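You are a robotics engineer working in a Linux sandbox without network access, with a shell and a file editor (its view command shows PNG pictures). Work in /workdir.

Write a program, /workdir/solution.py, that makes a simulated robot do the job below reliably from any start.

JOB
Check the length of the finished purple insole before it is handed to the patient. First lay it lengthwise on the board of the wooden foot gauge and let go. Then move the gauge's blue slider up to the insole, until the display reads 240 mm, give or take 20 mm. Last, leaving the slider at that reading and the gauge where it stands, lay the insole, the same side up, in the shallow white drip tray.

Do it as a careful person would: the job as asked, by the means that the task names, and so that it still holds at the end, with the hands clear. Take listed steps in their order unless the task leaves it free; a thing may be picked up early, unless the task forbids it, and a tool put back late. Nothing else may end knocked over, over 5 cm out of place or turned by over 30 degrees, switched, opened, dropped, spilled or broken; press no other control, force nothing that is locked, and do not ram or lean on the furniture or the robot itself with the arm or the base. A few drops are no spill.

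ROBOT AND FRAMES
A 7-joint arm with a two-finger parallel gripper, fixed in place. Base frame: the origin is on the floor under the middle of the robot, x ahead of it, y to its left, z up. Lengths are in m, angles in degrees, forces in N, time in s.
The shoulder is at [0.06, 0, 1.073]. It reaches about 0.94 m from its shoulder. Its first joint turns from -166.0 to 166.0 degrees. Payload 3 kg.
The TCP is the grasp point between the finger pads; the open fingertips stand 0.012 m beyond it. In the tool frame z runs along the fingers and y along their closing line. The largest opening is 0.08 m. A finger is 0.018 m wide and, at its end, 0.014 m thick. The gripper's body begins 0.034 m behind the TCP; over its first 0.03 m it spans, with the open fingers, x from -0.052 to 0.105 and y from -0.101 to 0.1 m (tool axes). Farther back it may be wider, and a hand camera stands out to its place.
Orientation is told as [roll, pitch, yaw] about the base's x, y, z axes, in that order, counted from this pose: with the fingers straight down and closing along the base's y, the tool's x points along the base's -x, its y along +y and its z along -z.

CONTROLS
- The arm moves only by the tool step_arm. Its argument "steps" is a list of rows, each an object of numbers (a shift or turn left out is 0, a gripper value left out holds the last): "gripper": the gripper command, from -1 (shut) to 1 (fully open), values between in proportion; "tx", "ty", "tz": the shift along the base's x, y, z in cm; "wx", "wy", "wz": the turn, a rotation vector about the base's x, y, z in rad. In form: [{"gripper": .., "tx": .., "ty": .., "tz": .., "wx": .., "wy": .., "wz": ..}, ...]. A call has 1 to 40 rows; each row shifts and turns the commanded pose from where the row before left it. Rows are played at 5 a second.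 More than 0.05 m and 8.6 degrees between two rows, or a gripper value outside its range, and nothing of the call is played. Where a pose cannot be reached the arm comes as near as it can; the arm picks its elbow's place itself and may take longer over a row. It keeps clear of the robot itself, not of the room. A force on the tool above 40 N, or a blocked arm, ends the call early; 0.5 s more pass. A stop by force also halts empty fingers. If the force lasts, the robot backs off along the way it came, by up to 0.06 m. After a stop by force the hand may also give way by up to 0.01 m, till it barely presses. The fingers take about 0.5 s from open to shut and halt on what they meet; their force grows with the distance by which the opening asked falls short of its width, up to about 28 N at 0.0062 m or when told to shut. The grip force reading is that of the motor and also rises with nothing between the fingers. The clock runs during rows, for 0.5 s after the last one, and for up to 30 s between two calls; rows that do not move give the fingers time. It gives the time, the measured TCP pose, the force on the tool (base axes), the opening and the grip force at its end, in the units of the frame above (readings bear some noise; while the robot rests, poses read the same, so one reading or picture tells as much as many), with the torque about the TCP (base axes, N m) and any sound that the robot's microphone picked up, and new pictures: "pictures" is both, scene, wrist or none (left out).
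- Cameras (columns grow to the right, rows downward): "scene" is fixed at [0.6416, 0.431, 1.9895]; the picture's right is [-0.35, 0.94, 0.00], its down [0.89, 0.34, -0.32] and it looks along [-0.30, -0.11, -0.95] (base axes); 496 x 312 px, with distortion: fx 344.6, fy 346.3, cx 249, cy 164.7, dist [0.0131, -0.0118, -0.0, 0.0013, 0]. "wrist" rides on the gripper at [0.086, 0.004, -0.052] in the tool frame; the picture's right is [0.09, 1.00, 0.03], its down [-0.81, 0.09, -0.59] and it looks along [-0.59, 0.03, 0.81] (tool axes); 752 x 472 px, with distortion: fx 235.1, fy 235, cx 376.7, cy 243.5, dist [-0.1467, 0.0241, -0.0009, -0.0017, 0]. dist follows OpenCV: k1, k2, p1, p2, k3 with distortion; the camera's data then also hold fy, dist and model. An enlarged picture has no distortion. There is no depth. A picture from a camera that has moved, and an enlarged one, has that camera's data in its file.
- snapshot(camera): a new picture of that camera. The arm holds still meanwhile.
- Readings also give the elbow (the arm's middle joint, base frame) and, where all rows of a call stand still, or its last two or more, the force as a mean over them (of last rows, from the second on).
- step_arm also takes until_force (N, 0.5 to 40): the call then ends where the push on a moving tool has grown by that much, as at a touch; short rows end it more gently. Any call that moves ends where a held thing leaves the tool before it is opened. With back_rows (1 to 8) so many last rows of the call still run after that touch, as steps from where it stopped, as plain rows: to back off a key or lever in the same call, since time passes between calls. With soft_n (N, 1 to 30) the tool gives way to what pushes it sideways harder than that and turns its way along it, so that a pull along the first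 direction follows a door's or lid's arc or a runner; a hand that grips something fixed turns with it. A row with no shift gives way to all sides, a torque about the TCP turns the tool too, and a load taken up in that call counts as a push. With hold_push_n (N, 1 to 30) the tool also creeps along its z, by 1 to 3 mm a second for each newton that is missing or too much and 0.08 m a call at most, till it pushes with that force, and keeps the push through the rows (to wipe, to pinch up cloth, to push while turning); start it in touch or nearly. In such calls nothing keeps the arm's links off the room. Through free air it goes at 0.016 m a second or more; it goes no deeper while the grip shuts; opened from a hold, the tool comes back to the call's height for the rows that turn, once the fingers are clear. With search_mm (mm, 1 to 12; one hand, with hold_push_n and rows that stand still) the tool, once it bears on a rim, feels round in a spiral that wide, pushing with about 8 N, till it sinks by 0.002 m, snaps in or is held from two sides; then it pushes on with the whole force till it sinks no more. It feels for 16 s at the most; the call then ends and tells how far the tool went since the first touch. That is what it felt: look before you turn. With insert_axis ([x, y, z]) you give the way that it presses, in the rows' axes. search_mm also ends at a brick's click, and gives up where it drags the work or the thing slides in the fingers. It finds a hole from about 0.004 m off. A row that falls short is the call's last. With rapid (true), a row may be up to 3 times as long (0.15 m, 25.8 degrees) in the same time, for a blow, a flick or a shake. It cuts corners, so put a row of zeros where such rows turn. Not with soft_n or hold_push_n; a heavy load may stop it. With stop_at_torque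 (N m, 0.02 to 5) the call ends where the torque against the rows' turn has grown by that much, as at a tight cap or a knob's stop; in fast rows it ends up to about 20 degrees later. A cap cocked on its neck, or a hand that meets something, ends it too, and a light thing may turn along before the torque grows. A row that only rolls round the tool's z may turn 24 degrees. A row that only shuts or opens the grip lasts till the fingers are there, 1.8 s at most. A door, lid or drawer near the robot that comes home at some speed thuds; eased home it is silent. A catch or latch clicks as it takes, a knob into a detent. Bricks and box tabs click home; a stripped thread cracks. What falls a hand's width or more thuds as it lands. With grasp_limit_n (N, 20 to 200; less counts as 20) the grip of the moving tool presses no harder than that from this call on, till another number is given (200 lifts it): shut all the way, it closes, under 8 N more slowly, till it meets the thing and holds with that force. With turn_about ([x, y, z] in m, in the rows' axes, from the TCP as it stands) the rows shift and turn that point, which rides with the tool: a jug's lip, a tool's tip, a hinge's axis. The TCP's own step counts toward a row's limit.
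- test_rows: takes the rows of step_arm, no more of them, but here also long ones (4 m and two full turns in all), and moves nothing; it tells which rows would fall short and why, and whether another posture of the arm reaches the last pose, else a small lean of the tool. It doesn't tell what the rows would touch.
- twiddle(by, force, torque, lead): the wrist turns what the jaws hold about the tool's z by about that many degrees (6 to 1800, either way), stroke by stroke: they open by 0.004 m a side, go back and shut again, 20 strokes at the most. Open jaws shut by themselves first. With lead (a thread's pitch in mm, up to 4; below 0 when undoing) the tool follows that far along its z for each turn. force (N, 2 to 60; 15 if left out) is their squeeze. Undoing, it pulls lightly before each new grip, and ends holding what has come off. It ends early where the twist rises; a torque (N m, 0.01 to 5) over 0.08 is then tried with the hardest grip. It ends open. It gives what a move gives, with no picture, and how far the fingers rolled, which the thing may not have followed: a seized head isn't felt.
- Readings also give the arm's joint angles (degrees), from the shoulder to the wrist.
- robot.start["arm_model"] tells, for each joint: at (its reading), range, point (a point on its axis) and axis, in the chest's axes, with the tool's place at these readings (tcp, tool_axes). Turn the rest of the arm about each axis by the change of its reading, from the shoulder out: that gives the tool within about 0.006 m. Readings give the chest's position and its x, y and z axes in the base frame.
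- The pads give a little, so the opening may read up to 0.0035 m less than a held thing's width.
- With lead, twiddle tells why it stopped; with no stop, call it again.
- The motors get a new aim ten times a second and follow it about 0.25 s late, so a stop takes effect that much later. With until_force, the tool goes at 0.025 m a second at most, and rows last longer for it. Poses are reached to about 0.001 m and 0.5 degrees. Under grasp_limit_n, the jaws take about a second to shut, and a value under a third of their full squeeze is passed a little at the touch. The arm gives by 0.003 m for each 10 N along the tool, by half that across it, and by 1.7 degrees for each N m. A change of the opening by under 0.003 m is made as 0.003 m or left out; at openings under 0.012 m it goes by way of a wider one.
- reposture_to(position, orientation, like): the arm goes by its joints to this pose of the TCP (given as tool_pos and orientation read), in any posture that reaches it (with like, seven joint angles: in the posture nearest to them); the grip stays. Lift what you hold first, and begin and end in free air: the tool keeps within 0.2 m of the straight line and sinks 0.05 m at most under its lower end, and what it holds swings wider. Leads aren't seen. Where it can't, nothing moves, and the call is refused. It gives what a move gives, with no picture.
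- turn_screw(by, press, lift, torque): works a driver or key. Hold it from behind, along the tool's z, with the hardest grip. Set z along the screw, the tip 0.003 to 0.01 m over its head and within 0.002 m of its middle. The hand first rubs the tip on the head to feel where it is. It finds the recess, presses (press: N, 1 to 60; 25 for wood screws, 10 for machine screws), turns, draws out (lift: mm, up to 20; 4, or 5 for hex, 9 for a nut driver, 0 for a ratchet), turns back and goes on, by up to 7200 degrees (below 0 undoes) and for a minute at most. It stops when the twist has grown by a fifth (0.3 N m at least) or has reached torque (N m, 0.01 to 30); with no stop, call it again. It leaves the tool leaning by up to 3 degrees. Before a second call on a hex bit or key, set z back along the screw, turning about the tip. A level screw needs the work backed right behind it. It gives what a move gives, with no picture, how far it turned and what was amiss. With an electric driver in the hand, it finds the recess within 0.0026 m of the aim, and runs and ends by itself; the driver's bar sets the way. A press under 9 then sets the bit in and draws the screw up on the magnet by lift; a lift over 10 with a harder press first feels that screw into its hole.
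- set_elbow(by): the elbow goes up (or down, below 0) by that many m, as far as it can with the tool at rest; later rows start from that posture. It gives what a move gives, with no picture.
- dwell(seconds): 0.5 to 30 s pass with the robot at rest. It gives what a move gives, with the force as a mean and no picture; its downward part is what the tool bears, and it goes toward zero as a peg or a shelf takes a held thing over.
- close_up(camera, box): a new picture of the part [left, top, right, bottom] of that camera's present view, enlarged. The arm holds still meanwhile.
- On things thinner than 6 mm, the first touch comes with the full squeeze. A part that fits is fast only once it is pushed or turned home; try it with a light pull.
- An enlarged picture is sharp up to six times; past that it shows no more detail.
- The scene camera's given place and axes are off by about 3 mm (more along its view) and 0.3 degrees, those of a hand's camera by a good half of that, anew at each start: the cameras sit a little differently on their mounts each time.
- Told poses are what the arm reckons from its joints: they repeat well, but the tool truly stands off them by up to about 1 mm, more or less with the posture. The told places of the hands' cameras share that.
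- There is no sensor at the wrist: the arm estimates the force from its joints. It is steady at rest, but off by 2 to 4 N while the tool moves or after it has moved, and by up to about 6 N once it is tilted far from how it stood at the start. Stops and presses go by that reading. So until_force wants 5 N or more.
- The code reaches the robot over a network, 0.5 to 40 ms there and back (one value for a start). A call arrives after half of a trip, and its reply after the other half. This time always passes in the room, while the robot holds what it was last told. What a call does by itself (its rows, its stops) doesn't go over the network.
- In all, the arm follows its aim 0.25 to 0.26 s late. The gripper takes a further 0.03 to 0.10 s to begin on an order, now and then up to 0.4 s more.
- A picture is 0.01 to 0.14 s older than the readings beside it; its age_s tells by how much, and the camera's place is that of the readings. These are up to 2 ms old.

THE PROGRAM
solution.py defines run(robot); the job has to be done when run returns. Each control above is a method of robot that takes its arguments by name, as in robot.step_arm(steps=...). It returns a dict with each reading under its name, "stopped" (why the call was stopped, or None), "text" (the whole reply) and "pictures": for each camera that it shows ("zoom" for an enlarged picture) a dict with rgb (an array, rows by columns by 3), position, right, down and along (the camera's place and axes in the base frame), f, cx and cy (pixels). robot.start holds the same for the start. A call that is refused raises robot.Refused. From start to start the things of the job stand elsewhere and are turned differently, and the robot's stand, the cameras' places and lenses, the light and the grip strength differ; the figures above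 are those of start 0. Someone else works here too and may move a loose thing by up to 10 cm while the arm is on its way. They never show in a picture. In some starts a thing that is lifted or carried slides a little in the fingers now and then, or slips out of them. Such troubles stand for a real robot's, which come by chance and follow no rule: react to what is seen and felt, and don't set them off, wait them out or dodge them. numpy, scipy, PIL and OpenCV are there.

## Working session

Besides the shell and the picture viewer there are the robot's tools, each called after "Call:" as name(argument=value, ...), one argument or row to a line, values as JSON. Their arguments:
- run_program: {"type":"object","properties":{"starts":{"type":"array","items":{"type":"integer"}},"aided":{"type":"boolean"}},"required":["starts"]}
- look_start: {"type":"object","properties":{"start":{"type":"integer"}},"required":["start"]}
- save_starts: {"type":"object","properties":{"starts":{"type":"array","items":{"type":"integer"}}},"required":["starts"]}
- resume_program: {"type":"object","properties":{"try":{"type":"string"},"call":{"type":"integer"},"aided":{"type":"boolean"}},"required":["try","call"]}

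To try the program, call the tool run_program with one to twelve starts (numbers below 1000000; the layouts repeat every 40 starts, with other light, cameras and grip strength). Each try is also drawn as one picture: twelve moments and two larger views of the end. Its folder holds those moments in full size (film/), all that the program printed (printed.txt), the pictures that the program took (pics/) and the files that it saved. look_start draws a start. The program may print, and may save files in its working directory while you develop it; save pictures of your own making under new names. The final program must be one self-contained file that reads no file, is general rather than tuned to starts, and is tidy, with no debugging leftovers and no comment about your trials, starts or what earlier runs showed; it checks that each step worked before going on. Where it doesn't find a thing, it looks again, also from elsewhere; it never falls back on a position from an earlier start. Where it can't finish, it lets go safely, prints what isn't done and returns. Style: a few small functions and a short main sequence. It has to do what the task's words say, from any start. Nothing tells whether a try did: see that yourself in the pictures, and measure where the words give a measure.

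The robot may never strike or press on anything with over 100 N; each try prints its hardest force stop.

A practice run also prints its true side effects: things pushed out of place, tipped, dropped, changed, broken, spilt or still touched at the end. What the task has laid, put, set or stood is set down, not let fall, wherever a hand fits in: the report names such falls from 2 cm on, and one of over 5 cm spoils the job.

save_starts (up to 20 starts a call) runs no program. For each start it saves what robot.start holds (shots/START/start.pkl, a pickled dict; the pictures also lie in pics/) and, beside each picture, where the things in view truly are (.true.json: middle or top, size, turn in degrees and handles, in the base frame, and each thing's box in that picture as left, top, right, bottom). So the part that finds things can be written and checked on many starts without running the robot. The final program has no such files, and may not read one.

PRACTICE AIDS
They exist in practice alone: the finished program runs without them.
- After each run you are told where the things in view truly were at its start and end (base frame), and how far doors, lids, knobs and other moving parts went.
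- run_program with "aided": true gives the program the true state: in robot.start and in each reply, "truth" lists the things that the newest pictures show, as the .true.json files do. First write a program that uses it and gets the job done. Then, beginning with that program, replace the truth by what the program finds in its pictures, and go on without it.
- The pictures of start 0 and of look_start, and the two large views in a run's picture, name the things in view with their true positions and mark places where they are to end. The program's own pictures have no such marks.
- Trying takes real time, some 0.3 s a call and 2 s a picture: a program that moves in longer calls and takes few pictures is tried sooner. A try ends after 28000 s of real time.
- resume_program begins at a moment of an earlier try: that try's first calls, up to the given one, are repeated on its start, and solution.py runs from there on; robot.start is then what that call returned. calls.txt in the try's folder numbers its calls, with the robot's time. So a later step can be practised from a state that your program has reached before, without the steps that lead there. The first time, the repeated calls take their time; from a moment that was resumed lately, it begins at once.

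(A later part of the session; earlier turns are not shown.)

```bash
cd /workdir && sed -n 1,360p solution.py
```

```text
"""Lay the insole on the foot gauge, bring the slider up to it, then lay it in the drip tray.

Poses are 4 x 4 matrices. The gauge's x runs from its heel block to its slider, the insole's from heel
to toe, and the hand's away from its camera; z is up in all of them.
"""
from contextlib import suppress
from itertools import product

import cv2
import numpy as np
from numpy.linalg import inv, norm
from scipy.optimize import least_squares
from scipy.spatial.transform import Rotation

WANTED, TOLERANCE = 0.240, 0.020
ATTEMPTS = 8


class Trouble(Exception):
    """A step did not turn out as it should."""


# ---------------------------------------------------------------- geometry

def frame(x=0.0, y=0.0, z=0.0, yaw=0.0, pitch=0.0, roll=0.0):
    pose = np.eye(4)
    pose[:3, :3] = Rotation.from_euler("ZYX", [yaw, pitch, roll], degrees=True).as_matrix()
    pose[:3, 3] = x, y, z
    return pose


def numbers(pose):
    """x, y, z, yaw, pitch and roll of a pose."""
    return np.r_[pose[:3, 3], Rotation.from_matrix(pose[:3, :3]).as_euler("ZYX", degrees=True)]


def level(pose):
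    return frame(*numbers(pose)[:4])


def place(pose, points):
    return np.asarray(points) @ pose[:3, :3].T + pose[:3, 3]


def apart(first, second):
    """How far a thing of the insole's size moves, at the most, from one pose to the other."""
    return norm(place(first, INSOLE) - place(second, INSOLE), axis=1).max()


def block(xs, ys, zs):
    """Corners of a box given in mm."""
    return np.array([[x, y, z] for x in xs for y in ys for z in zs]) / 1000


def outside(points, polygon):
    """Distance of 2D points from a polygon, below 0 inside it."""
    edge = np.roll(polygon, -1, 0) - polygon
    rel = points[:, None] - polygon
    along = np.clip((rel * edge).sum(2) / ((edge * edge).sum(1) + 1e-18), 0, 1)
    gap = norm(rel - along[..., None] * edge, axis=2).min(1)
    spans = (rel[..., 1] < 0) != (rel[..., 1] < edge[:, 1])
    left = (rel[..., 0] * edge[:, 1] - rel[..., 1] * edge[:, 0]) * edge[:, 1] < 0
    return np.where((spans & left).sum(1) % 2, -gap, gap)


def long_axis(points):
    """Pose along the middle of the smallest rectangle round level points, and its length."""
    middle, sides, angle = cv2.minAreaRect(points[:, :2].astype(np.float32))
    return frame(*middle, points[0, 2], angle + 90 * (sides[1] > sides[0])), max(sides)


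def off_tray(points):
    """Distance of points in the tray's frame from its outer edge, below 0 inside it."""
    corner = np.abs(points[..., :2]) - TRAY_HALF + TRAY_ROUND
    return norm(np.maximum(corner, 0), axis=-1) + np.minimum(corner.max(-1), 0) - TRAY_ROUND


# ---------------------------------------------------------------- shapes of the things

# The insole's purple face in mm: x, then y and z of its arch edge, then y and z of its outer edge.
SECTIONS = np.array([
    [-116.5, 4, 9.5, -5, 9], [-113, 10, 10, -11, 9.5], [-105, 18.2, 10.4, -19.2, 9.6],
    [-92, 25.1, 10.6, -25.8, 9.5], [-75, 28.3, 12, -29.3, 9.7], [-55, 28, 15.6, -31.2, 9.9],
    [-35, 25.5, 16.7, -32.8, 5.5], [-15, 26.9, 14.6, -35, 4], [5, 31.3, 10.5, -37.4, 4],
    [25, 35.8, 6.4, -40, 4.5], [45, 38.7, 5, -40, 4.5], [65, 39.6, 4.5, -37, 4.5], [85, 36.8, 4, -27.5, 4],
    [100, 32, 4, -17.3, 4], [111, 25.5, 4, -7, 4], [117.5, 14.5, 4, 4, 4]]) / 1000
INSOLE = np.vstack([SECTIONS[:, [0, 1, 2]], SECTIONS[::-1, [0, 3, 4]]])
WAIST, WAIST_WIDTH = frame(-0.05, 0.0015, 0, 175), 0.062

WOOD = [block((-151.5, 174), (-69, 69), (-14, 0)), block((-152.5, -135), (-49.5, 49.5), (0, 46))]
RAIL = block((-128, 170), (60, 67), (6, 13))
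KNOB = np.array([[np.cos(a), np.sin(a), z] for a in np.arange(12) * np.pi / 6 for z in (3.1, 5.1)]) / 100
SLIDER = [block((-5.3, 5.3), (-54.5, 57), (1, 31)), block((-15, 15), (57, 70.5), (1, 14)), KNOB]
BOARD_THICK, BOARD_HALF, HEEL_X, KNOB_OUT, KNOB_TOP = 0.014, 0.069, -0.135, 0.161, 0.051
KNOB_AT_ZERO = HEEL_X + 0.006
# The insole clears the slider from this height or this x on, and is carried along this y.
OVER, BEYOND, LANE = KNOB_TOP + 0.013, 0.31, -0.03

TRAY_HALF, TRAY_ROUND, TRAY_RIM, TRAY_TOP, TRAY_FLOOR = np.array([0.1295, 0.0895]), 0.034, 0.008, 0.008, 0.004
# Steps in brightness outward across the tray's rim and its shadow: place, width and rise.
RIM_STEPS = ((-0.007, 0.001, 0.7), (0, 0.001, -1), (0.009, 0.003, 0.6))

# Hue (degrees) and least saturation of the colours, in log(red / green) and log(blue / green).
COLOURS = {"purple": (64, 0.28), "blue": (129, 0.2), "wood": (-60, 0.125)}

# The share of an outline that has to agree with a fitted shape.
GAUGE_AGREES, INSOLE_AGREES, TRAY_AGREES = 0.5, 0.7, 0.37
# How freely a fit may change the insole's x, y, z, yaw, pitch, roll and size.
SLID = (0.03, 0.03, 0, 15, 0, 0, 0)
SIZED = (0.03, 0.03, 0, 15, 0, 0, 0.05)
ANYHOW = (0.03, 0.03, 0.02, 15, 10, 10, 0)

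# The fingertips below the TCP, the hand's half width, and the lower edge of its back.
TIP, HAND_HALF, HAND_BACK = 0.0128, 0.104, (0.052, 0, 0.034)
# The hand leans back a little on the insole, which lengthens its reach.
GRASP = frame(z=TIP + 0.0015, pitch=-10)


# ---------------------------------------------------------------- seeing

def chroma(rgb):
    log = np.log(cv2.GaussianBlur(rgb.astype(np.float32), (0, 0), 0.8) + 8)
    return log[..., [0, 2]] - log[..., 1:2]


class View:
    """A picture with its camera. 'Flat' points are undistorted picture points at a focal length of 1."""

    def __init__(self, picture, cast, fix, heading=0.0):
        self.rgb, self.heading = picture["rgb"], frame(yaw=heading)
        self.eye = place(fix, picture["position"])
        self.axes = np.array([picture[k] for k in ("right", "down", "along")]) @ fix[:3, :3].T
        self.lens = np.array([[picture["f"], 0, picture["cx"]],
                              [0, picture.get("fy", picture["f"]), picture["cy"]], [0, 0, 1]])
        self.dist = np.array(picture.get("dist", np.zeros(5)), float)
        self.tint = chroma(self.rgb) - cast
        greys = self.tint[norm(self.tint, axis=2) < 0.1]
        self.tint -= np.median(greys, axis=0) if len(greys) else 0

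    def flat(self, points):
        seen = (points - self.eye) @ self.axes.T
        return seen[..., :2] / np.maximum(seen[..., 2:], 0.003)

    def pixels(self, points):
        x, y = np.moveaxis(self.flat(points), -1, 0)
        k1, k2, p1, p2, k3 = self.dist
        r = x * x + y * y
        bulge = 1 + r * (k1 + r * (k2 + r * k3)) + 2 * p1 * y + 2 * p2 * x
        return np.stack([x * bulge + p2 * r, y * bulge + p1 * r], -1) * self.lens.diagonal()[:2] + self.lens[:2, 2]

    def on_plane(self, flat, z):
        rays = np.c_[flat, np.ones(len(flat))] @ self.axes
        return self.eye + rays * (z - self.eye[2]) / np.minimum(rays[:, 2:], -0.05)

    def outside_solids(self, flat, pose, solids):
        """Distance of flat points from the joint outline of convex solids."""
        hulls = [cv2.convexHull(self.flat(place(pose, solid)).astype(np.float32), returnPoints=False)
                 for solid in solids]
        return np.min([outside(flat, self.flat(place(pose, s[h[:, 0]]))) for s, h in zip(solids, hulls)], axis=0)

    def patches(self, colour):
        """Flat outlines of the patches of a colour, the largest first."""
        hue, least = COLOURS[colour]
        cos, sin = np.cos(np.radians(hue)), np.sin(np.radians(hue))
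        score = self.tint @ [cos, sin] - least - 1.5 * np.maximum(abs(self.tint @ [-sin, cos]) - 0.4 * least, 0)
        slope = np.dstack(np.gradient(score)[::-1])
        mask = cv2.morphologyEx((score > 0).astype(np.uint8), cv2.MORPH_OPEN, np.ones((3, 3)))
        contours = cv2.findContours(mask, cv2.RETR_EXTERNAL, cv2.CHAIN_APPROX_NONE)[0]
        found = []
        for contour in sorted(contours, key=cv2.contourArea, reverse=True)[:6]:
            edge = contour[:, 0]
            edge = edge[((edge > 2) & (edge < np.array(mask.shape[::-1]) - 3)).all(1)]
            if len(edge) >= 25:
                x, y = edge[::1 + len(edge) // 250].T
                nudge = slope[y, x] * (score[y, x] / ((slope[y, x] ** 2).sum(1) + 1e-9))[:, None]
                exact = (np.c_[x, y] - np.clip(nudge, -1, 1))[:, None]
                found.append(cv2.undistortPointsIter(exact, self.lens, self.dist, None, None, (3, 40, 1e-6))[:, 0])
        return found


def fit(misfits, spreads):
    """Changes, of about the given spreads, that bring outlines onto what is seen, and the share that agrees."""
    spreads = np.array(spreads, float)
    basis = np.diag(spreads)[:, spreads > 0]
    steps = np.zeros(basis.shape[1])
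    for pixels in (12, 3, 1):
        steps = least_squares(lambda s: np.concatenate([*misfits(basis @ s), s]), steps,
                              loss="cauchy", f_scale=pixels, max_nfev=20, ftol=1e-4).x
    return basis @ steps, min(np.mean(1 / (1 + (part / 2.5) ** 2)) for part in misfits(basis @ steps))


def fit_gauge(views, pose, knob, free_z=0.0, free_knob=0.03, free_mount=0.0):
    """The gauge's pose, its knob's x and the hand camera's offset, from a guess."""
    def near(view, colour, solids):
        reach = 0.02 / norm(view.eye - pose[:3, 3])
        patches = [p for p in view.patches(colour) if np.median(view.outside_solids(p, pose, solids)) < reach]
        points = np.vstack([np.zeros((0, 2)), *patches])
        for insole in view.patches("purple")[:1]:
            points = points[outside(points, insole) > reach / 3]
        return points

    def misfits(change):
        slider = [part + [min(knob + change[4], KNOB_OUT), 0, 0] for part in SLIDER]
        for view, wood, blue in seen:
            at = frame(*-place(view.heading, [*change[5:], 0])) @ pose @ frame(*change[:4])
            # The slider's shaded side may show no colour, so blue that ends short of its outline counts less.
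            off_slider = view.lens[0, 0] * view.outside_solids(blue, at, slider)
            yield np.maximum(off_slider, 0.3 * off_slider - 0.7)
            yield view.lens[0, 0] * np.maximum(view.outside_solids(wood, at, WOOD),
                                               -view.outside_solids(wood, at, [RAIL, *slider]))

    seen = [(v, near(v, "wood", WOOD), near(v, "blue", [part + [knob, 0, 0] for part in SLIDER])) for v in views]
    if any(min(len(wood), len(blue)) < 20 for _, wood, blue in seen):
        return 0, pose, knob, np.zeros(2)
    change, share = fit(misfits, [0.03, 0.03, free_z, 10, free_knob, free_mount, free_mount])
    return share, pose @ frame(*change[:4]), min(knob + change[4], KNOB_OUT - 1e-6), change[5:]


def find_gauge(view, heights, free_z=0.0):
    """Pose and knob's x of the gauge, whose board is at about one of the heights."""
    fits = []
    for z, wood, blue in product(heights, view.patches("wood")[:2], view.patches("blue")[:4]):
        middle, length = long_axis(view.on_plane(wood, z))
        x, y, _ = place(inv(middle), view.on_plane(blue, z + 0.02).mean(0))
        if length > 0.15 and abs(y) < 0.05 and abs(x) < 0.22:
            knob = min(abs(x), KNOB_OUT - 0.002)
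            fits.append(fit_gauge([view], middle @ frame(x, yaw=180 * (x < 0)) @ frame(-knob), knob, free_z))
    if fits:
        _, pose, knob, _ = max(fits, key=lambda found: found[0])
        share, pose, knob, _ = fit_gauge([view], pose, knob, free_z)
        if share > GAUGE_AGREES:
            return pose, knob
    raise Trouble("the gauge is not seen")


def fit_insole(view, shape, guess, spreads):
    """The insole's pose and relative size, from a guess."""
    def misfits(change):
        rim = place(guess @ frame(*change[:6]), shape * (1 + change[6]))
        yield view.lens[0, 0] * outside(patches[0], view.flat(rim))

    patches = view.patches("purple")
    if not patches:
        return 0, guess, 1.0
    change, share = fit(misfits, spreads)
    return share, guess @ frame(*change[:6]), 1 + change[6]


def find_insole(view, shape, z, spreads=ANYHOW):
    """Pose of the insole, which lies at about the height z."""
    guesses = [long_axis(view.on_plane(patch, z + 0.006))[0] @ frame(z=-0.006, yaw=turn)
               for patch in view.patches("purple")[:1] for turn in (0, 180)]
    fits = [fit_insole(view, shape, guess, spreads) for guess in guesses]
    share, pose, _ = max(fits, key=lambda found: found[0], default=(0, None, None))
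    if share < INSOLE_AGREES:
        raise Trouble("the insole is not seen")
    level_share, level_pose, _ = fit_insole(view, shape, level(pose), (*spreads[:4], 0, 0, 0))
    return level_pose if level_share > share - 0.03 else pose


def match_tray(view, around, reach, cell, turns):
    """Best match of the tray's rim to the colourless edges in a top-down picture of the plane around a pose."""
    def grid(halves):
        xs, ys = (np.arange(-int(half / cell), int(half / cell) + 1) * cell for half in halves)
        return np.stack(np.broadcast_arrays(xs, ys[:, None], 0), -1)

    def directions(image, faint):
        slope = np.dstack(np.gradient(image))
        return np.nan_to_num(slope / np.hypot(norm(slope, axis=2, keepdims=True), faint))

    plane, patch = grid(reach), grid([0.16, 0.16])
    grey = np.log(cv2.GaussianBlur(view.rgb.mean(2), (0, 0), 0.7) + 8)
    grey[cv2.blur(norm(view.tint, axis=2), (5, 5)) > 0.2] = np.nan
    spots = np.clip(view.pixels(place(around, plane)), -9, 9999).astype(np.float32)
    edges = directions(cv2.remap(grey, spots, None, cv2.INTER_LINEAR, borderValue=np.nan), 5 * cell)
    best = (-1, around)
    for turn in turns:
        gap = off_tray(place(frame(yaw=-turn), patch))
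        steps = sum(rise / max(width, cell) * np.exp(-((gap - at) / max(width, cell)) ** 2)
                    for at, width, rise in RIM_STEPS)
        rim = directions(gap, 1e-9) * (steps / abs(steps).sum())[..., None]
        score = sum(cv2.filter2D(edges[..., k], -1, rim[..., k], borderType=cv2.BORDER_CONSTANT) for k in (0, 1))
        if score.max() > best[0]:
            best = score.max(), around @ frame(*plane.reshape(-1, 3)[score.argmax()], turn)
    return best


def find_tray(view, around, reach):
    """Pose of the tray's floor, within reach of a pose at the same height."""
    _, rough = match_tray(view, around @ frame(z=TRAY_TOP - TRAY_FLOOR), reach, 0.003, range(0, 180, 3))
    score, rim = match_tray(view, rough, (0.16, 0.12), 0.001, np.arange(-3, 3.1, 0.5))
    if score < TRAY_AGREES:
        raise Trouble("the tray is not seen")
    return rim @ frame(z=TRAY_FLOOR - TRAY_TOP)


# ---------------------------------------------------------------- moving

def rows_between(start, end, step):
    """Rows along a straight line; the hand turns the way round that its last joint allows."""
    ends = np.array([numbers(start), numbers(end)])
    easy = np.degrees(np.arctan2(ends[:, 1], ends[:, 0])) + 48
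    ends[:, 3] = (ends[:, 3] - easy + 180) % 360 + easy - 180
    change = ends[1] - ends[0]
    count = 1 + int(max(norm(change[:3]) / step, norm(change[3:]) / 7))
    poses = [frame(*values) for values in np.linspace(*ends, count + 1)]
    rows = [np.r_[100 * (b - a)[:3, 3], Rotation.from_matrix((b @ inv(a))[:3, :3]).as_rotvec()]
            for a, b in zip(poses, poses[1:])]
    return [dict(zip(("tx", "ty", "tz", "wx", "wy", "wz"), row.tolist())) for row in rows]


class Arm:
    """The robot's moves and cameras."""

    def __init__(self, robot):
        self.robot, self.now = robot, robot.start
        self.casts = {name: np.median(chroma(picture["rgb"]), axis=(0, 1))
                      for name, picture in robot.start["pictures"].items()}
        self.mount, self.scene_fix = np.zeros(3), np.eye(4)
        x, y, z, yaw = numbers(self.pose)[:4]
        drawn_in = frame(*0.33 * np.array([x, y]) / np.hypot(x, y), z, yaw)
        self.lookouts = [frame(yaw=swing) @ drawn_in for swing in (0, 30, -30)]

    @property
    def pose(self):
        return frame(*self.now["tool_pos"], *self.now["orientation"][::-1])

    def play(self, poses, step, **options):
        """Go through the poses; tells why the arm stopped early, if it did."""
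        rows = sum((rows_between(a, b, step) for a, b in zip([self.pose, *poses], poses)), [])
        for first in range(0, len(rows), 40):
            self.now = self.robot.step_arm(steps=rows[first:first + 40], **options)
            if self.now["stopped"]:
                break
        return self.now["stopped"]

    def move(self, *poses, step=0.035):
        if self.play(poses, step):
            raise Trouble(self.now["stopped"])

    def rise(self, by, step=0.035):
        """Go straight up, also past a stop by what the hand was touching."""
        goal = frame(z=by) @ self.pose
        if self.play([goal], step):
            self.move(goal, step=step)

    def touch(self, pose, step=0.0014):
        """Go gently toward a pose; tells whether something stopped the hand."""
        for _ in range(4):
            before = self.pose
            if not self.play([pose], step, until_force=6):
                return False
            if norm((self.pose - before)[:3, 3]) < 0.001:
                break
        return True

    def grip(self, opening):
        """Drive the fingers to an opening, again if a stop halts them; gives the opening reached."""
        for _ in range(3):
            self.now = self.robot.step_arm(steps=[{"gripper": min(opening / 0.04 - 1, 1)}, {}], grasp_limit_n=25)
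```

```bash
cd /workdir && sed -n 360,701p solution.py
```

```text
            self.now = self.robot.step_arm(steps=[{"gripper": min(opening / 0.04 - 1, 1)}, {}], grasp_limit_n=25)
            if not self.now["stopped"]:
                break
        return self.now["opening"]

    def look(self, pose=None):
        """The hand camera's view, from as near to a pose as the arm gets."""
        if pose is not None:
            self.play([pose], 0.035)
        self.now = self.robot.step_arm(steps=[{}], pictures="wrist")
        fix = frame(*self.pose[:3, :3] @ self.mount)
        return View(self.now["pictures"]["wrist"], self.casts["wrist"], fix, self.now["orientation"][2])

    def overview(self, points=None):
        """The scene camera's view, enlarged around some points if they are given."""
        if points is None:
            picture = self.robot.snapshot(camera="scene")["pictures"]["scene"]
        else:
            whole = View(self.robot.start["pictures"]["scene"], self.casts["scene"], self.scene_fix)
            spots = np.clip(whole.pixels(points), 0, whole.rgb.shape[1::-1]).astype(int)
            box = [*spots.min(0).tolist(), *spots.max(0).tolist()]
            picture = self.robot.close_up(camera="scene", box=box)["pictures"]["zoom"]
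        return View(picture, self.casts["scene"], self.scene_fix)

    def look_around(self):
        """The scene camera's view, then both cameras' views with the hand at one lookout after another."""
        yield self.overview()
        for lookout in self.lookouts:
            from_hand = self.look(lookout)
            yield from (self.overview(), from_hand)

    def search(self, find):
        """Look around until a finder finds its thing."""
        for view in self.look_around():
            with suppress(Trouble):
                return find(view)
        return find(self.overview())


# ---------------------------------------------------------------- the job

class Job:
    """Where the things were last seen, and the steps of the job."""

    def __init__(self, robot):
        self.arm = Arm(robot)
        self.gauge = self.knob = self.insole = self.tray = None
        self.size = self.measured = None
        self.held = None

    @property
    def shape(self):
        return INSOLE * (self.size or 1)

    @property
    def reading(self):
        return self.knob - KNOB_AT_ZERO

    def from_gauge(self, pose):
        """x, y, z and yaw of a pose, counted from the gauge."""
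        return numbers(inv(self.gauge) @ pose)[:4]

    def look_at(self, pose):
        x, y, _, _ = self.from_gauge(pose)
        return self.arm.look(self.gauge @ frame(max(x - 0.06, 0.04), min(y - 0.02, 0.05), 0.15, 90))

    def survey(self):
        """Find the gauge, feel its height, and true both cameras up on it."""
        arm = self.arm
        rough, _ = arm.search(lambda view: find_gauge(view, (0.8, 0.9, 1.0, 1.1), free_z=0.1))
        zoom = arm.overview(place(rough, block((-190, 200), (-100, 100), (0, 30))))
        from_above = arm.look(rough @ frame(0.06, -0.02, 0.24, 90))
        gauge, knob = find_gauge(from_above, rough[2, 3] + [-0.05, 0, 0.05, 0.1], free_z=0.05)
        views = [arm.look(gauge @ spot) for spot in (frame(0.14, 0, 0.17, 180), frame(0.04, -0.02, 0.15, 90))]
        share, gauge, self.knob, offset = fit_gauge(views, gauge, knob, free_z=0.05, free_mount=0.01)
        if share < GAUGE_AGREES or norm(offset) > 0.01:
            raise Trouble("the gauge is not where it was seen")
        arm.move(gauge @ frame(0.02, 0, TIP + 0.015, 90), step=0.02)
        if not arm.touch(gauge @ frame(0.02, 0, TIP - 0.015, 90)):
            raise Trouble("the gauge's board is not felt")
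        higher = arm.pose[2, 3] - TIP - gauge[2, 3]
        arm.rise(0.13)
        self.gauge = frame(z=higher) @ gauge
        arm.mount = arm.mount + [*offset, higher]
        arm.lookouts = [self.gauge @ frame(x, -0.04, 0.22, 90) for x in (0.04, 0.3, 0.5)]
        share, from_afar, _, _ = fit_gauge([zoom], self.gauge, self.knob, free_knob=0)
        if share > GAUGE_AGREES and apart(from_afar, self.gauge) < 0.03:
            arm.scene_fix = self.gauge @ inv(from_afar) @ arm.scene_fix

    def read_gauge(self):
        """Look at the gauge from above, where it was last seen or where a search finds it."""
        def from_above(rough):
            return find_gauge(self.look_at(rough), heights)

        heights = [self.gauge[2, 3]]
        try:
            self.gauge, self.knob = from_above(self.gauge)
        except Trouble:
            self.gauge, self.knob = self.arm.search(lambda view: from_above(find_gauge(view, heights)[0]))

    def whole_gauge(self, view):
        """The gauge's pose in a view that shows enough of it to bear out the slider's reading."""
        pose, knob = find_gauge(view, [self.gauge[2, 3]])
        if abs(knob - self.knob) > 0.008:
            raise Trouble("the gauge is partly hidden")
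        return pose

    def locate_insole(self):
        """Look at the insole from above; the first look also gives its size."""
        worktop = self.gauge[2, 3] - BOARD_THICK
        rough, self.insole = self.insole, None
        if rough is None:
            rough = self.arm.search(lambda view: find_insole(view, self.shape, worktop, SLID))
        view = self.look_at(rough)
        if self.size is None:
            self.size = fit_insole(view, INSOLE, find_insole(view, INSOLE, worktop, SLID), SIZED)[2]
        self.insole = find_insole(view, self.shape, self.gauge[2, 3])

    def locate_tray(self):
        """Look at the tray from above, where it was last seen or where a search of the worktop finds it."""
        def from_above(rough):
            return find_tray(self.look_at(rough), rough, (0.25, 0.21))

        last, self.tray = self.tray, None
        if last is None:
            worktop = self.gauge @ frame(0.45, 0.05, TRAY_FLOOR - BOARD_THICK)
            self.tray = self.arm.search(lambda view: from_above(find_tray(view, worktop, (0.45, 0.3))))
        else:
            self.tray = from_above(last)

    def follow(self, pose, find):
        """A thing's pose as last seen, or its new one if the scene camera shows that it has been moved."""
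        with suppress(Trouble):
            seen = find(self.arm.overview())
            if apart(seen, pose) > 0.018:
                return seen
        return pose

    def ease_out(self):
        """Draw the insole aside with the fingertips, to make room for a finger beside it."""
        arm = self.arm
        x, y = self.from_gauge(self.insole)[0], self.from_gauge(self.insole @ WAIST)[1]
        shift = np.array([-x, -y, 0] if x < self.knob else [max(BEYOND - x, 0), 0.004 - BOARD_HALF - y, 0])
        shift *= 0.04 / max(norm(shift), 0.04)
        spot = level(self.insole @ frame(0.005, 0, 0, 180))
        arm.rise(0.03)
        arm.grip(0)
        arm.move(spot @ frame(z=0.05))
        if not arm.touch(spot @ frame(z=TIP - 0.002)):
            raise Trouble("the insole is not felt")
        pressed = frame(z=-0.002) @ arm.pose
        arm.move(pressed, frame(*self.gauge[:3, :3] @ shift) @ pressed, step=0.002)
        arm.rise(0.08)

    def straddle(self):
        """Lower the fingers on both sides of the insole's waist; tells how far above its underside they stop."""
        arm, waist = self.arm, self.insole @ WAIST
        near, slope = waist @ frame(z=0.02) @ GRASP, norm(waist[:2, 2])
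        arm.grip(WAIST_WIDTH * self.size + 0.008)
        arm.move(*(frame(z=height + 0.15 * slope) @ near for height in (0.08, 0.04)))
        arm.touch(near, step=0.004)
        share, seen, _ = fit_insole(arm.look(), self.shape, self.insole, ANYHOW)
        if share < INSOLE_AGREES or apart(seen, self.insole) > 0.015:
            raise Trouble("the insole has been moved")
        self.insole, waist = seen, seen @ WAIST
        arm.touch(waist @ frame(z=0.018) @ GRASP, step=0.003)
        if arm.touch(waist @ frame(z=-0.005) @ GRASP):
            arm.rise(0.0005)
        return (inv(waist) @ arm.pose @ inv(GRASP))[2, 3]

    def pick(self):
        """Take the insole by its waist and lift it clear."""
        arm = self.arm
        for allowed in (0.0025, 0.0025, 0.0025, 0.005):
            self.locate_insole()
            if self.from_gauge(self.insole)[2] < -BOARD_THICK - 0.012:
                raise Trouble("the insole lies below the worktop, where the hand does not fit")
            if self.insole[2, 2] > np.cos(np.radians(35)) and self.straddle() < allowed:
                break
            self.ease_out()
        else:
            raise Trouble("there is no room for the fingers beside the insole")
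        if abs(arm.grip(0) - WAIST_WIDTH * self.size) > 0.005:
            raise Trouble("the fingers missed the insole")
        self.held = inv(arm.pose) @ self.insole
        x, _, z, _ = self.from_gauge(self.insole)
        lift = [-0.002, 0.008, max(OVER - z, 0.02) if x < BEYOND - 0.01 else 0.025]
        self.carry(frame(*self.gauge[:3, :3] @ lift) @ self.insole, step=0.01)

    def carry(self, *poses, step=0.02):
        """Bring the held insole through the poses, then see how it sits in the fingers."""
        arm = self.arm
        arm.move(*(pose @ inv(self.held) for pose in poses), step=step)
        view = arm.look()
        if arm.now["opening"] < 0.04:
            raise Trouble("the insole slipped out")
        share, self.insole, _ = fit_insole(view, self.shape, arm.pose @ self.held, ANYHOW)
        if share < INSOLE_AGREES or apart(self.insole, arm.pose @ inv(WAIST @ GRASP)) > 0.055:
            raise Trouble("the insole does not sit well in the fingers")
        self.held = inv(arm.pose) @ self.insole

    def way(self, start, end):
        """The insole's poses from one x to another: low along the worktop, high across the slider."""
        xs, ys, zs = np.transpose([[0, 0.002, OVER], [self.knob + 0.025, 0.005, OVER],
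                                   [BEYOND, LANE, OVER], [BEYOND + 0.03, LANE, 0.018]])
        stops = sorted([start, end, *xs[(xs - start) * (xs - end) < 0]], key=lambda x: abs(x - start))
        return [self.gauge @ frame(x, np.interp(x, xs, ys), np.interp(x, xs, zs)) for x in stops]

    def set_down(self, goal):
        """Lower the held insole onto a place until that is felt, and let go."""
        arm = self.arm
        arm.move(frame(z=0.008) @ goal @ inv(self.held), step=0.01)
        if not arm.touch(frame(z=-0.008) @ goal @ inv(self.held)):
            raise Trouble("nothing is felt under the insole")
        arm.rise(0.001)
        arm.grip(arm.now["opening"] + 0.01)
        self.held, self.insole = None, goal
        arm.rise(0.1, step=0.015)

    def let_go(self):
        """Set down what is held, open the fingers and rise."""
        arm = self.arm
        if self.held is not None:
            self.insole, self.held = arm.pose @ self.held, None
            if arm.grip(0) > 0.03:
                arm.touch(frame(z=-0.12) @ arm.pose)
        arm.grip(max(arm.now["opening"] + 0.01, 0.04))
        if self.gauge is not None:
            arm.rise(max(0.13 - self.from_gauge(arm.pose)[2], 0), step=0.015)

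    def move_slider(self, reading):
        """Take the slider by its knob, bring it to a reading and look where it stands."""
        arm = self.arm
        arm.grip(0.045)
        arm.move(self.gauge @ frame(self.knob, 0, KNOB_TOP + TIP + 0.01, 90))
        if arm.touch(self.gauge @ frame(self.knob, 0, KNOB_TOP - 0.003, 90)) or abs(arm.grip(0) - 0.02) > 0.005:
            raise Trouble("the fingers missed the slider's knob")
        arm.move(self.gauge @ frame(KNOB_AT_ZERO + reading, 0, KNOB_TOP - 0.003, 90), step=0.004)
        arm.grip(0.045)
        arm.rise(0.05)
        self.read_gauge()

    def lies_on_board(self):
        """Look whether the insole lies flat between the heel block and the slider."""
        self.locate_insole()
        x, y, z = place(inv(self.gauge) @ self.insole, self.shape * [1, 1, 0]).T
        return x.min() > HEEL_X - 0.005 and x.max() < self.knob and abs(y).max() < BOARD_HALF and abs(z).max() < 0.005

    def tray_goal(self):
        """The pose in the tray farthest from its rim, with the hand short of whatever stands beyond it."""
        ahead = inv(self.tray)[:3, :3] @ self.gauge[:3, 0]
        far_side = (TRAY_HALF - TRAY_ROUND) @ abs(ahead[:2]) + TRAY_ROUND
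        toward = 0 if ahead[1] > 0 else 180
        poses = [frame(x, y, 0, toward + turn) for turn in range(-24, 25, 2)
                 for x in np.arange(-0.004, 0.0041, 0.001) for y in np.arange(-0.04, 0.041, 0.002)]
        poses = [pose for pose in poses if (pose @ WAIST)[:3, 3] @ ahead + HAND_HALF + TRAY_RIM < far_side]
        return self.tray @ min(poses, key=lambda pose: off_tray(place(pose, self.shape)).max())

    def lay_on_gauge(self):
        """Lay the insole lengthwise on the board, its heel toward the heel block."""
        self.read_gauge()
        if self.reading < np.ptp(self.shape[:, 0]) + 0.03:
            self.move_slider(KNOB_OUT - KNOB_AT_ZERO - 0.005)
        self.pick()
        gauge = self.gauge = self.follow(self.gauge, self.whole_gauge)
        goal = gauge @ frame(HEEL_X + 0.008 - self.shape[:, 0].min(), 0.002)
        x, _, z, yaw = self.from_gauge(self.insole)
        way = self.way(x, self.from_gauge(goal)[0] + 0.018)
        y = self.from_gauge(way[0])[1]
        self.carry(*(gauge @ frame(x, y, z + 0.005, turn) for turn in np.linspace((yaw - 90) % 360 - 270, 0, 3)))
        self.carry(*way, step=0.03)
        self.carry(goal @ frame(0.018, 0, OVER), goal @ frame(0.012, 0, 0.015), step=0.012)
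        hand_back = place(inv(gauge) @ goal @ inv(self.held), HAND_BACK)[0]
        self.set_down(goal @ frame(max(HEEL_X + 0.01 - hand_back, 0)))
        self.read_gauge()
        if not self.lies_on_board():
            raise Trouble("the insole does not lie lengthwise on the board")

    def measure(self):
        """Bring the slider up to the insole's toe."""
        self.read_gauge()
        if not self.lies_on_board():
            self.lay_on_gauge()
        self.move_slider(np.ptp(self.shape[:, 0]) + 0.006)
        if not self.lies_on_board():
            raise Trouble("the insole has left its place on the board")
        toe = place(inv(self.gauge) @ self.insole, self.shape)[:, 0].max() - HEEL_X
        if self.reading - toe > 0.006 or abs(self.reading - WANTED) > TOLERANCE:
            raise Trouble(f"the slider stands at {1000 * self.reading:.0f} mm, the toe at {1000 * toe:.0f} mm")
        self.measured = self.reading

    def lay_in_tray(self):
        """Carry the insole across the slider and lay it within the tray's rim."""
        self.locate_tray()
        self.pick()
        self.tray = self.follow(self.tray, lambda view: find_tray(view, self.tray, (0.25, 0.21)))
        goal = self.tray_goal()
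        for stop in (BEYOND + 0.03, self.from_gauge(goal)[0] - 0.07):
            x = self.from_gauge(self.insole)[0]
            if x < stop:
                self.carry(*self.way(x, stop)[1:], step=0.03)
        self.carry(goal @ frame(z=0.025))
        self.set_down(goal)
        self.locate_tray()
        self.locate_insole()
        if off_tray(place(inv(self.tray) @ self.insole, self.shape)).max() > -TRAY_RIM / 2:
            raise Trouble("the insole does not lie within the tray")

    def keep_reading(self):
        """See that the slider still stands at the reading, and put it back if it was pushed."""
        self.read_gauge()
        if abs(self.reading - self.measured) > 0.006:
            self.move_slider(self.measured)
        if abs(self.reading - self.measured) > 0.006:
            raise Trouble("the slider does not stand at the reading")

    def attempt(self, step):
        """Try a step until it has worked; tells whether it has."""
        mishaps = (Trouble, self.arm.robot.Refused)
        for _ in range(ATTEMPTS):
            try:
                step()
                return True
            except mishaps as trouble:
                print(f"Trouble: {trouble}")
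                with suppress(*mishaps):
                    self.let_go()
        return False


def run(robot):
    job = Job(robot)
    steps = [(job.survey, "finding the gauge"),
             (job.lay_on_gauge, "laying the insole on the gauge"),
             (job.measure, "moving the slider up to the insole"),
             (job.lay_in_tray, "laying the insole in the tray"),
             (job.keep_reading, "leaving the slider at its reading")]
    for done, (step, _) in enumerate(steps):
        if not job.attempt(step):
            print("Not done:", ", ".join(words for _, words in steps[done:]))
            return
    print(f"Done: the gauge reads {1000 * job.reading:.0f} mm and the insole lies in the tray.")
```

View /workdir/runs/025_start345853/film.png

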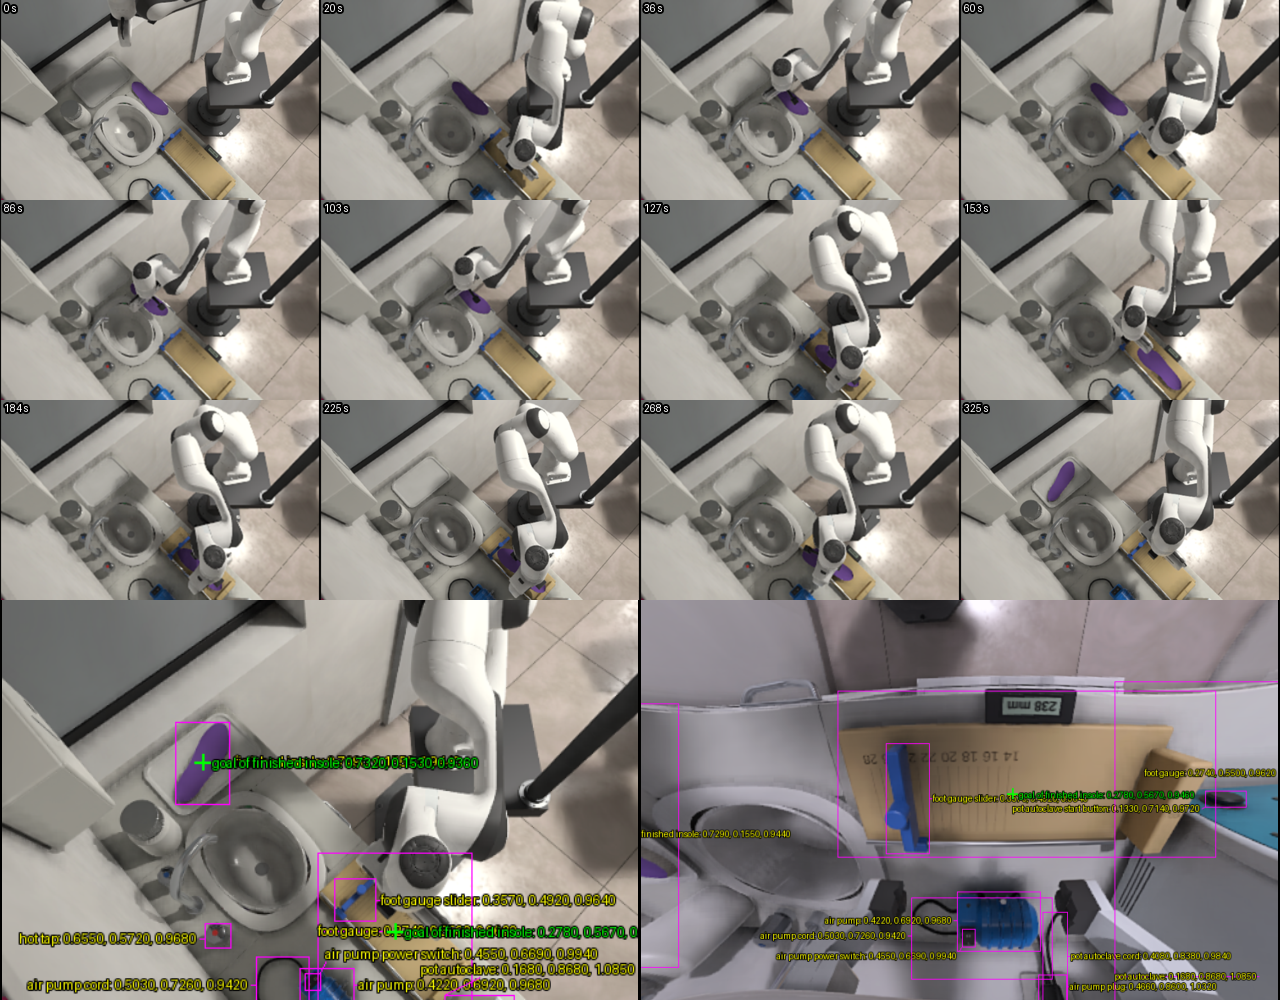

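```bash
cd /workdir && ls runs | awk -F_ '{print $1}' | uniq -c; cat runs/025_start345853/printed.txt; cat runs/025_start391717/printed.txt; cat dev/mk.py; echo ------; cat dev/mkx.py; ls dev/dr dev/lg | head -60
```

```text
      1 003
      1 004
      1 005
      3 006
      3 007
      3 008
     10 009
      4 010
      6 011
     12 012
      6 013
      5 014
      6 015
      4 016
      1 017
      1 018
     12 019
     10 024
     12 025
Trouble: the insole slipped out
Trouble: stopped in row 6: the held thing left the tool; the commanded pose is now the measured one
Trouble: stopped in row 5: the held thing left the tool; the commanded pose is now the measured one
Done: the gauge reads 239 mm and the insole lies in the tray.
Trouble: stopped in row 7: the held thing left the tool; the commanded pose is now the measured one
Trouble: there is no room for the fingers beside the insole
Done: the gauge reads 239 mm and the insole lies in the tray.
import sys
from common import load
D=eval(sys.argv[1]) if len(sys.argv)>1 else {}
D={tuple(load(s)[0]['tool_pos']):[({'g':'lay_on_gauge','t':'lay_in_tray'}[a],b,c) for a,b,c in v] for s,v in D.items()}
open('/workdir/solution.py','w').write(open('/workdir/dev/sol.py').read().replace('range(5):\n            try:','range(5+4*bool(_DROPS)):\n            try:')+open('/workdir/dev/wrap.py').read()+f"_DROPS.update({D})\n")
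------
import sys,pickle
d=pickle.load(open(f'/workdir/runs/{sys.argv[1]}/log.pkl','rb'))
s=open('/workdir/dev/sol.py').read()
open('/workdir/solution.py','w').write(s+f"\nG=np.array({d['G'].tolist()})\n"+'''
np.set_printoptions(precision=1, suppress=True, linewidth=200)
class R:
    def __init__(s,r): s.r=r; s.start=r.start; s.Refused=r.Refused
    def __getattr__(s,n):
        def call(**k):
            r=getattr(s.r,n)(**k)
            if "tool_pos" in r:
                p=numbers(inv(G)@frame(*r["tool_pos"], *r["orientation"][::-1])); p[:3]*=1000
                print(p,r["opening"],r["wrist_force"],(r["stopped"] or "")[:75])
            return r
        return call
'''+open(sys.argv[2]).read())
dev/dr
dev/lg
```

```bash
cd /workdir && ls runs | grep -E '^01[3-8]'; cat dev/wrap.py; echo -----; cat dev/dr; echo ----; cat dev/lg; echo ----; cat dev/x1.py; for r in runs/017* runs/018*; do echo == $r; ls $r; wc -l $r/printed.txt $r/calls.txt; done
```

```text
013_start32
013_start33
013_start34
013_start35
013_start36
013_start37
014_start11
014_start15
014_start36
014_start38
014_start39
015_start11
015_start16
015_start36
015_start37
015_start38
015_start39
016_start36
016_start37
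016_start38
016_start39
017_start37
018_start37


# ======== development logging only
import pickle, time, builtins
np.set_printoptions(precision=1, suppress=True, linewidth=200)
_run = run
_L = []
_S = {}
def _log(*a): _L.append(" ".join(str(x) for x in a))
def _loc(p):
    n = numbers(inv(_S.get("G", np.eye(4))) @ p); n[:3] *= 1000; return n
def _truth(r):
    T = {t["name"]: t for t in r.get("truth", [])}
    if "G" not in _S and "foot gauge board" in T:
        b = np.array(T["foot gauge board"]["top"]); h = T["foot gauge slider"]["handles"][0] - b
        _S["G"] = frame(*b, np.degrees(np.arctan2(h[1], h[0])))
    o = []
    if "finished insole" in T:
        t = T["finished insole"]; o += ["ins", _loc(frame(*np.array(t["centre"]) - [0, 0, .0087], t["yaw"]))[:4], "tilt", t["tilt"]]
    if "drip mat" in T: t = T["drip mat"]; o += ["tray", _loc(frame(*t["top"], t["yaw"]))[:4]]
    if "foot gauge board" in T: t = T["foot gauge board"]; o += ["gauge", _loc(frame(*t["top"], t["yaw"]))[:4]]
    if "foot gauge slider" in T: o += ["read", round(290 - 1000 * T["foot gauge slider"]["now"], 1)]
    if o: _log("        TRUE", *o)
_DROPS = {}
def _maybe_drop(s, name, k):
    todo = _DROPS.get(tuple(s.start["tool_pos"])); j = _S.get("job")
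    if not todo or name != "step_arm" or not j or j.held is None or todo[0][0] not in _S["stack"] or _S["stack"][-2:] == ["pick", "carry"]: return False
    P = j.arm.pose; _, idx, val = todo[0]; a = _loc(P @ j.held)[idx]
    for i, row in enumerate(k["steps"]):
        P = P.copy(); P[:3, 3] += [row.get(c, 0) / 100 for c in ("tx", "ty", "tz")]
        P[:3, :3] = Rotation.from_rotvec([row.get(c, 0) for c in ("wx", "wy", "wz")]).as_matrix() @ P[:3, :3]
        b = _loc(P @ j.held)[idx]
        if (a - val) * (b - val) <= 0 and abs(a - b) < 100:
            fr = (val - a) / (b - a + 1e-9)
            k["steps"] = k["steps"][:i] + [{c: v * float(fr) for c, v in row.items()}, {"gripper": 0.72}, {}]; todo.pop(0); return True
        a = b
class _R:
    def __init__(s, r): s.r = r; s.start = r.start; s.Refused = r.Refused; s.n = 0; s.all = []; _truth(r.start)
    def __getattr__(s, name):
        def call(**k):
            drop = _maybe_drop(s, name, k)
            r = getattr(s.r, name)(**k); s.n += 1
            if drop: r = dict(r, stopped="TEST DROP")
            if "tool_pos" in r:
                _log(f"  #{s.n} t={r['time']}", _loc(frame(*r["tool_pos"], *r["orientation"][::-1])), "op", r["opening"], "F", r["wrist_force"], "j4/7", r["joint angles"][3], r["joint angles"][6], "touch" if "until_force" in k else "", (r["stopped"] or "")[:400 if "limit" in (r["stopped"] or "") else 50], [(a, r[a]) for a in r if a not in s.start and a[:4] not in ("join", "stop", "mean")] or "")
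            else: _log(f"  #{s.n}", name)
            if r.get("pictures"): _truth(r); s.all.append((s.n, name, r.get("truth"), r.get("tool_pos"), r.get("orientation"), list(_S.get("stack", [])), {c: {k: v for k, v in p.items() if k != "rgb"} for c, p in r["pictures"].items()}))
            return r
        return call
def _trace(owner, name, show):
    f = getattr(owner, name) if owner else globals()[name]
    def g(*a, **k):
        if owner is Job: _log(">>", name)
        t = time.process_time()
        _S.setdefault("stack", []).append(name)
        try: r = f(*a, **k)
        except Trouble as e: _log("   !!", name, e); raise
        finally: _S["stack"].pop()
        if show: _log("     ==", name, *show(r, a), f"{time.process_time()-t:.1f}s")
        return r
    g.__name__ = name
    setattr(owner, name, g) if owner else globals().__setitem__(name, g)
_trace(None, "fit_gauge", lambda r, a: [round(r[0], 2), _loc(r[1]), "read", round((r[2] - KNOB_AT_ZERO) * 1000, 1), r[3] * 1000])
_trace(None, "fit_insole", lambda r, a: [round(r[0], 2), _loc(r[1]), round(r[2], 4)])
_trace(None, "match_tray", lambda r, a: [round(r[0], 2), _loc(r[1])])
for _n in [n for n, f in vars(Job).items() if callable(f) and n[0] != "_" and n not in ("from_gauge", "look_at", "attempt", "way")]:
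    _trace(Job, _n, (lambda r, a: [_S.__setitem__("job", a[0]) or "mount", a[0].arm.mount * 1000, _loc(a[0].gauge)]) if _n == "survey" else None)
def print(*a): _log("PRINT", *a); builtins.print(*a)
def run(robot):
    r = _R(robot)
    try: _run(r)
    finally:
        open("log.txt", "w").write("\n".join(_L) + "\n")
        j = _S.get("job")
        pickle.dump(dict(calls=r.all, G=_S.get("G"), mount=j and j.arm.mount, fix=j and j.arm.scene_fix, gauge=j and j.gauge), open("log.pkl", "wb"))
-----
#!/bin/bash
for d in /workdir/runs/$1_*; do echo "--$(basename $d)"; /workdir/dev/lg $(basename $d) | sed 's/ tray .*//; s/ gauge .*//' | awk '/(TEST DROP|left the tool)/ && /#/{sub(/ op .*/,""); printf "%s",$0; w=1} w&&/TRUE/{print; w=0}'; done
----
#!/bin/bash
# usage: lg RUN
sed 's/: the force on.*//; s/j4.7 [-0-9.]* [-0-9.]* //; s/ [0-9.]*s$//; s/  */ /g' /workdir/runs/$1/log.txt | grep -Ev "fit_(gauge|insole) (0|0\.[0-5][0-9]?) "
----
def run(robot):
    arm=Arm.__new__(Arm); arm.robot=R(robot); arm.now=robot.start
    p0=frame(z=-0.018)@arm.pose
    for op in (0.016,0.0):
      arm.play([p0],0.005); arm.grip(op)
      for i in range(5):
        p=p0@frame(0.004*i)
        arm.play([p],0.005)
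        arm.touch(frame(z=-0.022)@p)
        q=frame(z=-0.002)@arm.pose
        arm.play([q,q@frame(-0.003,-0.003),q],0.002)
        arm.play([p],0.005)
== runs/017_start37
calls.txt
film
film.png
pics
printed.txt
solution.py
   4 runs/017_start37/printed.txt
  73 runs/017_start37/calls.txt
  77 total
== runs/018_start37
calls.txt
film
film.png
printed.txt
solution.py
  33 runs/018_start37/printed.txt
 123 runs/018_start37/calls.txt
 156 total
```

```bash
cd /workdir && grep -l -i "force" runs/01[3-8]*/printed.txt; grep -i -n "above 40\|force on the tool" runs/01[3-8]*/printed.txt | cut -c1-260 | head -40; head -20 runs/025_start391717/calls.txt
```

```text
runs/016_start36/printed.txt
runs/016_start37/printed.txt
runs/016_start38/printed.txt
runs/017_start37/printed.txt
runs/018_start37/printed.txt
runs/016_start36/printed.txt:4:Trouble: stopped in row 12: the force on the tool passed its limit at 76 N (the readings are from after the stop); the commanded pose is now the measured one
runs/016_start36/printed.txt:7:Trouble: stopped in row 1: the force on the tool passed its limit at 72 N (the readings are from after the stop); the commanded pose is now the measured one
runs/016_start37/printed.txt:2:Trouble: stopped in row 1: the force on the tool passed its limit at 130 N (the readings are from after the stop); the commanded pose is now the measured one
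runs/016_start38/printed.txt:3:Trouble: stopped in row 8: the force on the tool passed its limit at 116 N (the readings are from after the stop); the commanded pose is now the measured one
runs/017_start37/printed.txt:1:[202.3 -27.   20.3  93.9  -0.1  -0.1] 0.0 [-0.3, 1.6, 1.6] stopped in row 24: the force on the tool passed its limit at 40 N (the read
runs/018_start37/printed.txt:1:[203.  -26.9  21.4] 0.0161 [-0.2, 0.0, 1.4] stopped in row 12: the force on the tool changed by as much as was asked; t
runs/018_start37/printed.txt:2:[203.  -26.9  21.2] 0.0161 [-0.3, -0.3, 2.2] stopped in row 4: the force on the tool changed by as much as was asked; th
runs/018_start37/printed.txt:3:[205.3 -29.   21.4] 0.0158 [0.1, 1.5, 1.8] stopped in row 6: the force on the tool passed its limit at 125 N (the read
runs/018_start37/printed.txt:4:[202.6 -23.   23.7] 0.0158 [-11.6, -9.8, 30.2] stopped in row 11: the force on the tool changed by as much as was asked; t
runs/018_start37/printed.txt:5:[202.5 -23.1  23.4] 0.0161 [-1.3, 0.8, 1.7] stopped in row 1: the force on the tool passed its limit at 40 N (the readi
runs/018_start37/printed.txt:7:[202.3 -19.6  23.3] 0.0161 [1.0, 0.5, 2.4] stopped in row 10: the force on the tool changed by as much as was asked; t
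runs/018_start37/printed.txt:8:[202.3 -19.6  23.3] 0.0161 [0.7, 0.1, 1.1] stopped in row 3: the force on the tool changed by as much as was asked; th
runs/018_start37/printed.txt:10:[201.5 -15.4  23.3] 0.0161 [-0.9, 0.7, 1.4] stopped in row 11: the force on the tool changed by as much as was asked; t
runs/018_start37/printed.txt:11:[201.7 -15.1  23.4] 0.0161 [-0.4, -0.8, 1.5] stopped in row 4: the force on the tool changed by as much as was asked; th
runs/018_start37/printed.txt:12:[202.1 -10.9  19.6] 0.0161 [-1.0, 0.4, 1.1] stopped in row 13: the force on the tool changed by as much as was asked; t
runs/018_start37/printed.txt:13:[202.2 -10.5  19.6] 0.0161 [-2.0, 1.1, 0.6] stopped in row 4: the force on the tool changed by as much as was asked; th
runs/018_start37/printed.txt:15:[202.5 -26.5  17.6] 0.0 [0.0, -1.5, 0.5] stopped in row 14: the force on the tool changed by as much as was asked; t
runs/018_start37/printed.txt:16:[202.6 -26.3  17.6] 0.0 [-1.2, 0.5, 0.6] stopped in row 4: the force on the tool changed by as much as was asked; th
runs/018_start37/printed.txt:18:[202.1 -23.7  17.2] 0.0 [-1.1, 1.7, 1.2] stopped in row 13: the force on the tool changed by as much as was asked; t
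runs/018_start37/printed.txt:19:[202.7 -21.8  17. ] 0.0 [-0.7, 3.6, 1.4] stopped in row 4: the force on the tool changed by as much as was asked; th
runs/018_start37/printed.txt:20:[202.4 -23.2  17. ] 0.0 [1.0, 0.5, -1.1] stopped in row 4: the force on the tool changed by as much as was asked; th
runs/018_start37/printed.txt:21:[203.1 -22.6  17.1] 0.0 [1.4, 0.8, -1.5] stopped in row 4: the force on the tool changed by as much as was asked; th
runs/018_start37/printed.txt:23:[202.  -19.2  17.3] 0.0 [0.0, 0.7, 2.0] stopped in row 14: the force on the tool changed by as much as was asked; t
runs/018_start37/printed.txt:24:[201.6 -18.3  17.1] 0.0 [-0.1, 0.4, 1.6] stopped in row 4: the force on the tool changed by as much as was asked; th
runs/018_start37/printed.txt:25:[202.3 -19.6  17.2] 0.0 [0.0, 1.1, 1.9] stopped in row 4: the force on the tool changed by as much as was asked; th
runs/018_start37/printed.txt:26:[202.1 -19.4  17.2] 0.0 [-1.2, 0.7, 1.3] stopped in row 4: the force on the tool changed by as much as was asked; th
runs/018_start37/printed.txt:28:[202.2 -15.3  16.6] 0.0 [-1.5, 0.6, 1.5] stopped in row 15: the force on the tool changed by as much as was asked; t
runs/018_start37/printed.txt:29:[202.2 -14.9  16.8] 0.0 [-1.2, 0.7, 1.2] stopped in row 4: the force on the tool changed by as much as was asked; th
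runs/018_start37/printed.txt:31:[201.1 -10.2  17.2] 0.0 [1.1, 0.7, 1.7] stopped in row 15: the force on the tool changed by as much as was asked; t
runs/018_start37/printed.txt:32:[201.3 -10.6  17.1] 0.0 [1.2, 1.5, 1.7] stopped in row 4: the force on the tool changed by as much as was asked; th
1 0.1 s snapshot
2 1.0 s close_up
3 3.0 s step_arm
4 3.7 s step_arm
5 9.2 s step_arm
6 10.0 s step_arm
7 13.1 s step_arm
8 13.9 s step_arm
9 16.4 s step_arm
10 20.3 s step_arm
11 21.6 s step_arm
12 22.9 s step_arm
13 23.7 s step_arm
14 24.4 s step_arm
15 24.7 s snapshot
16 26.8 s step_arm
17 27.5 s step_arm
18 29.0 s step_arm
19 32.5 s step_arm
20 35.2 s step_arm
```

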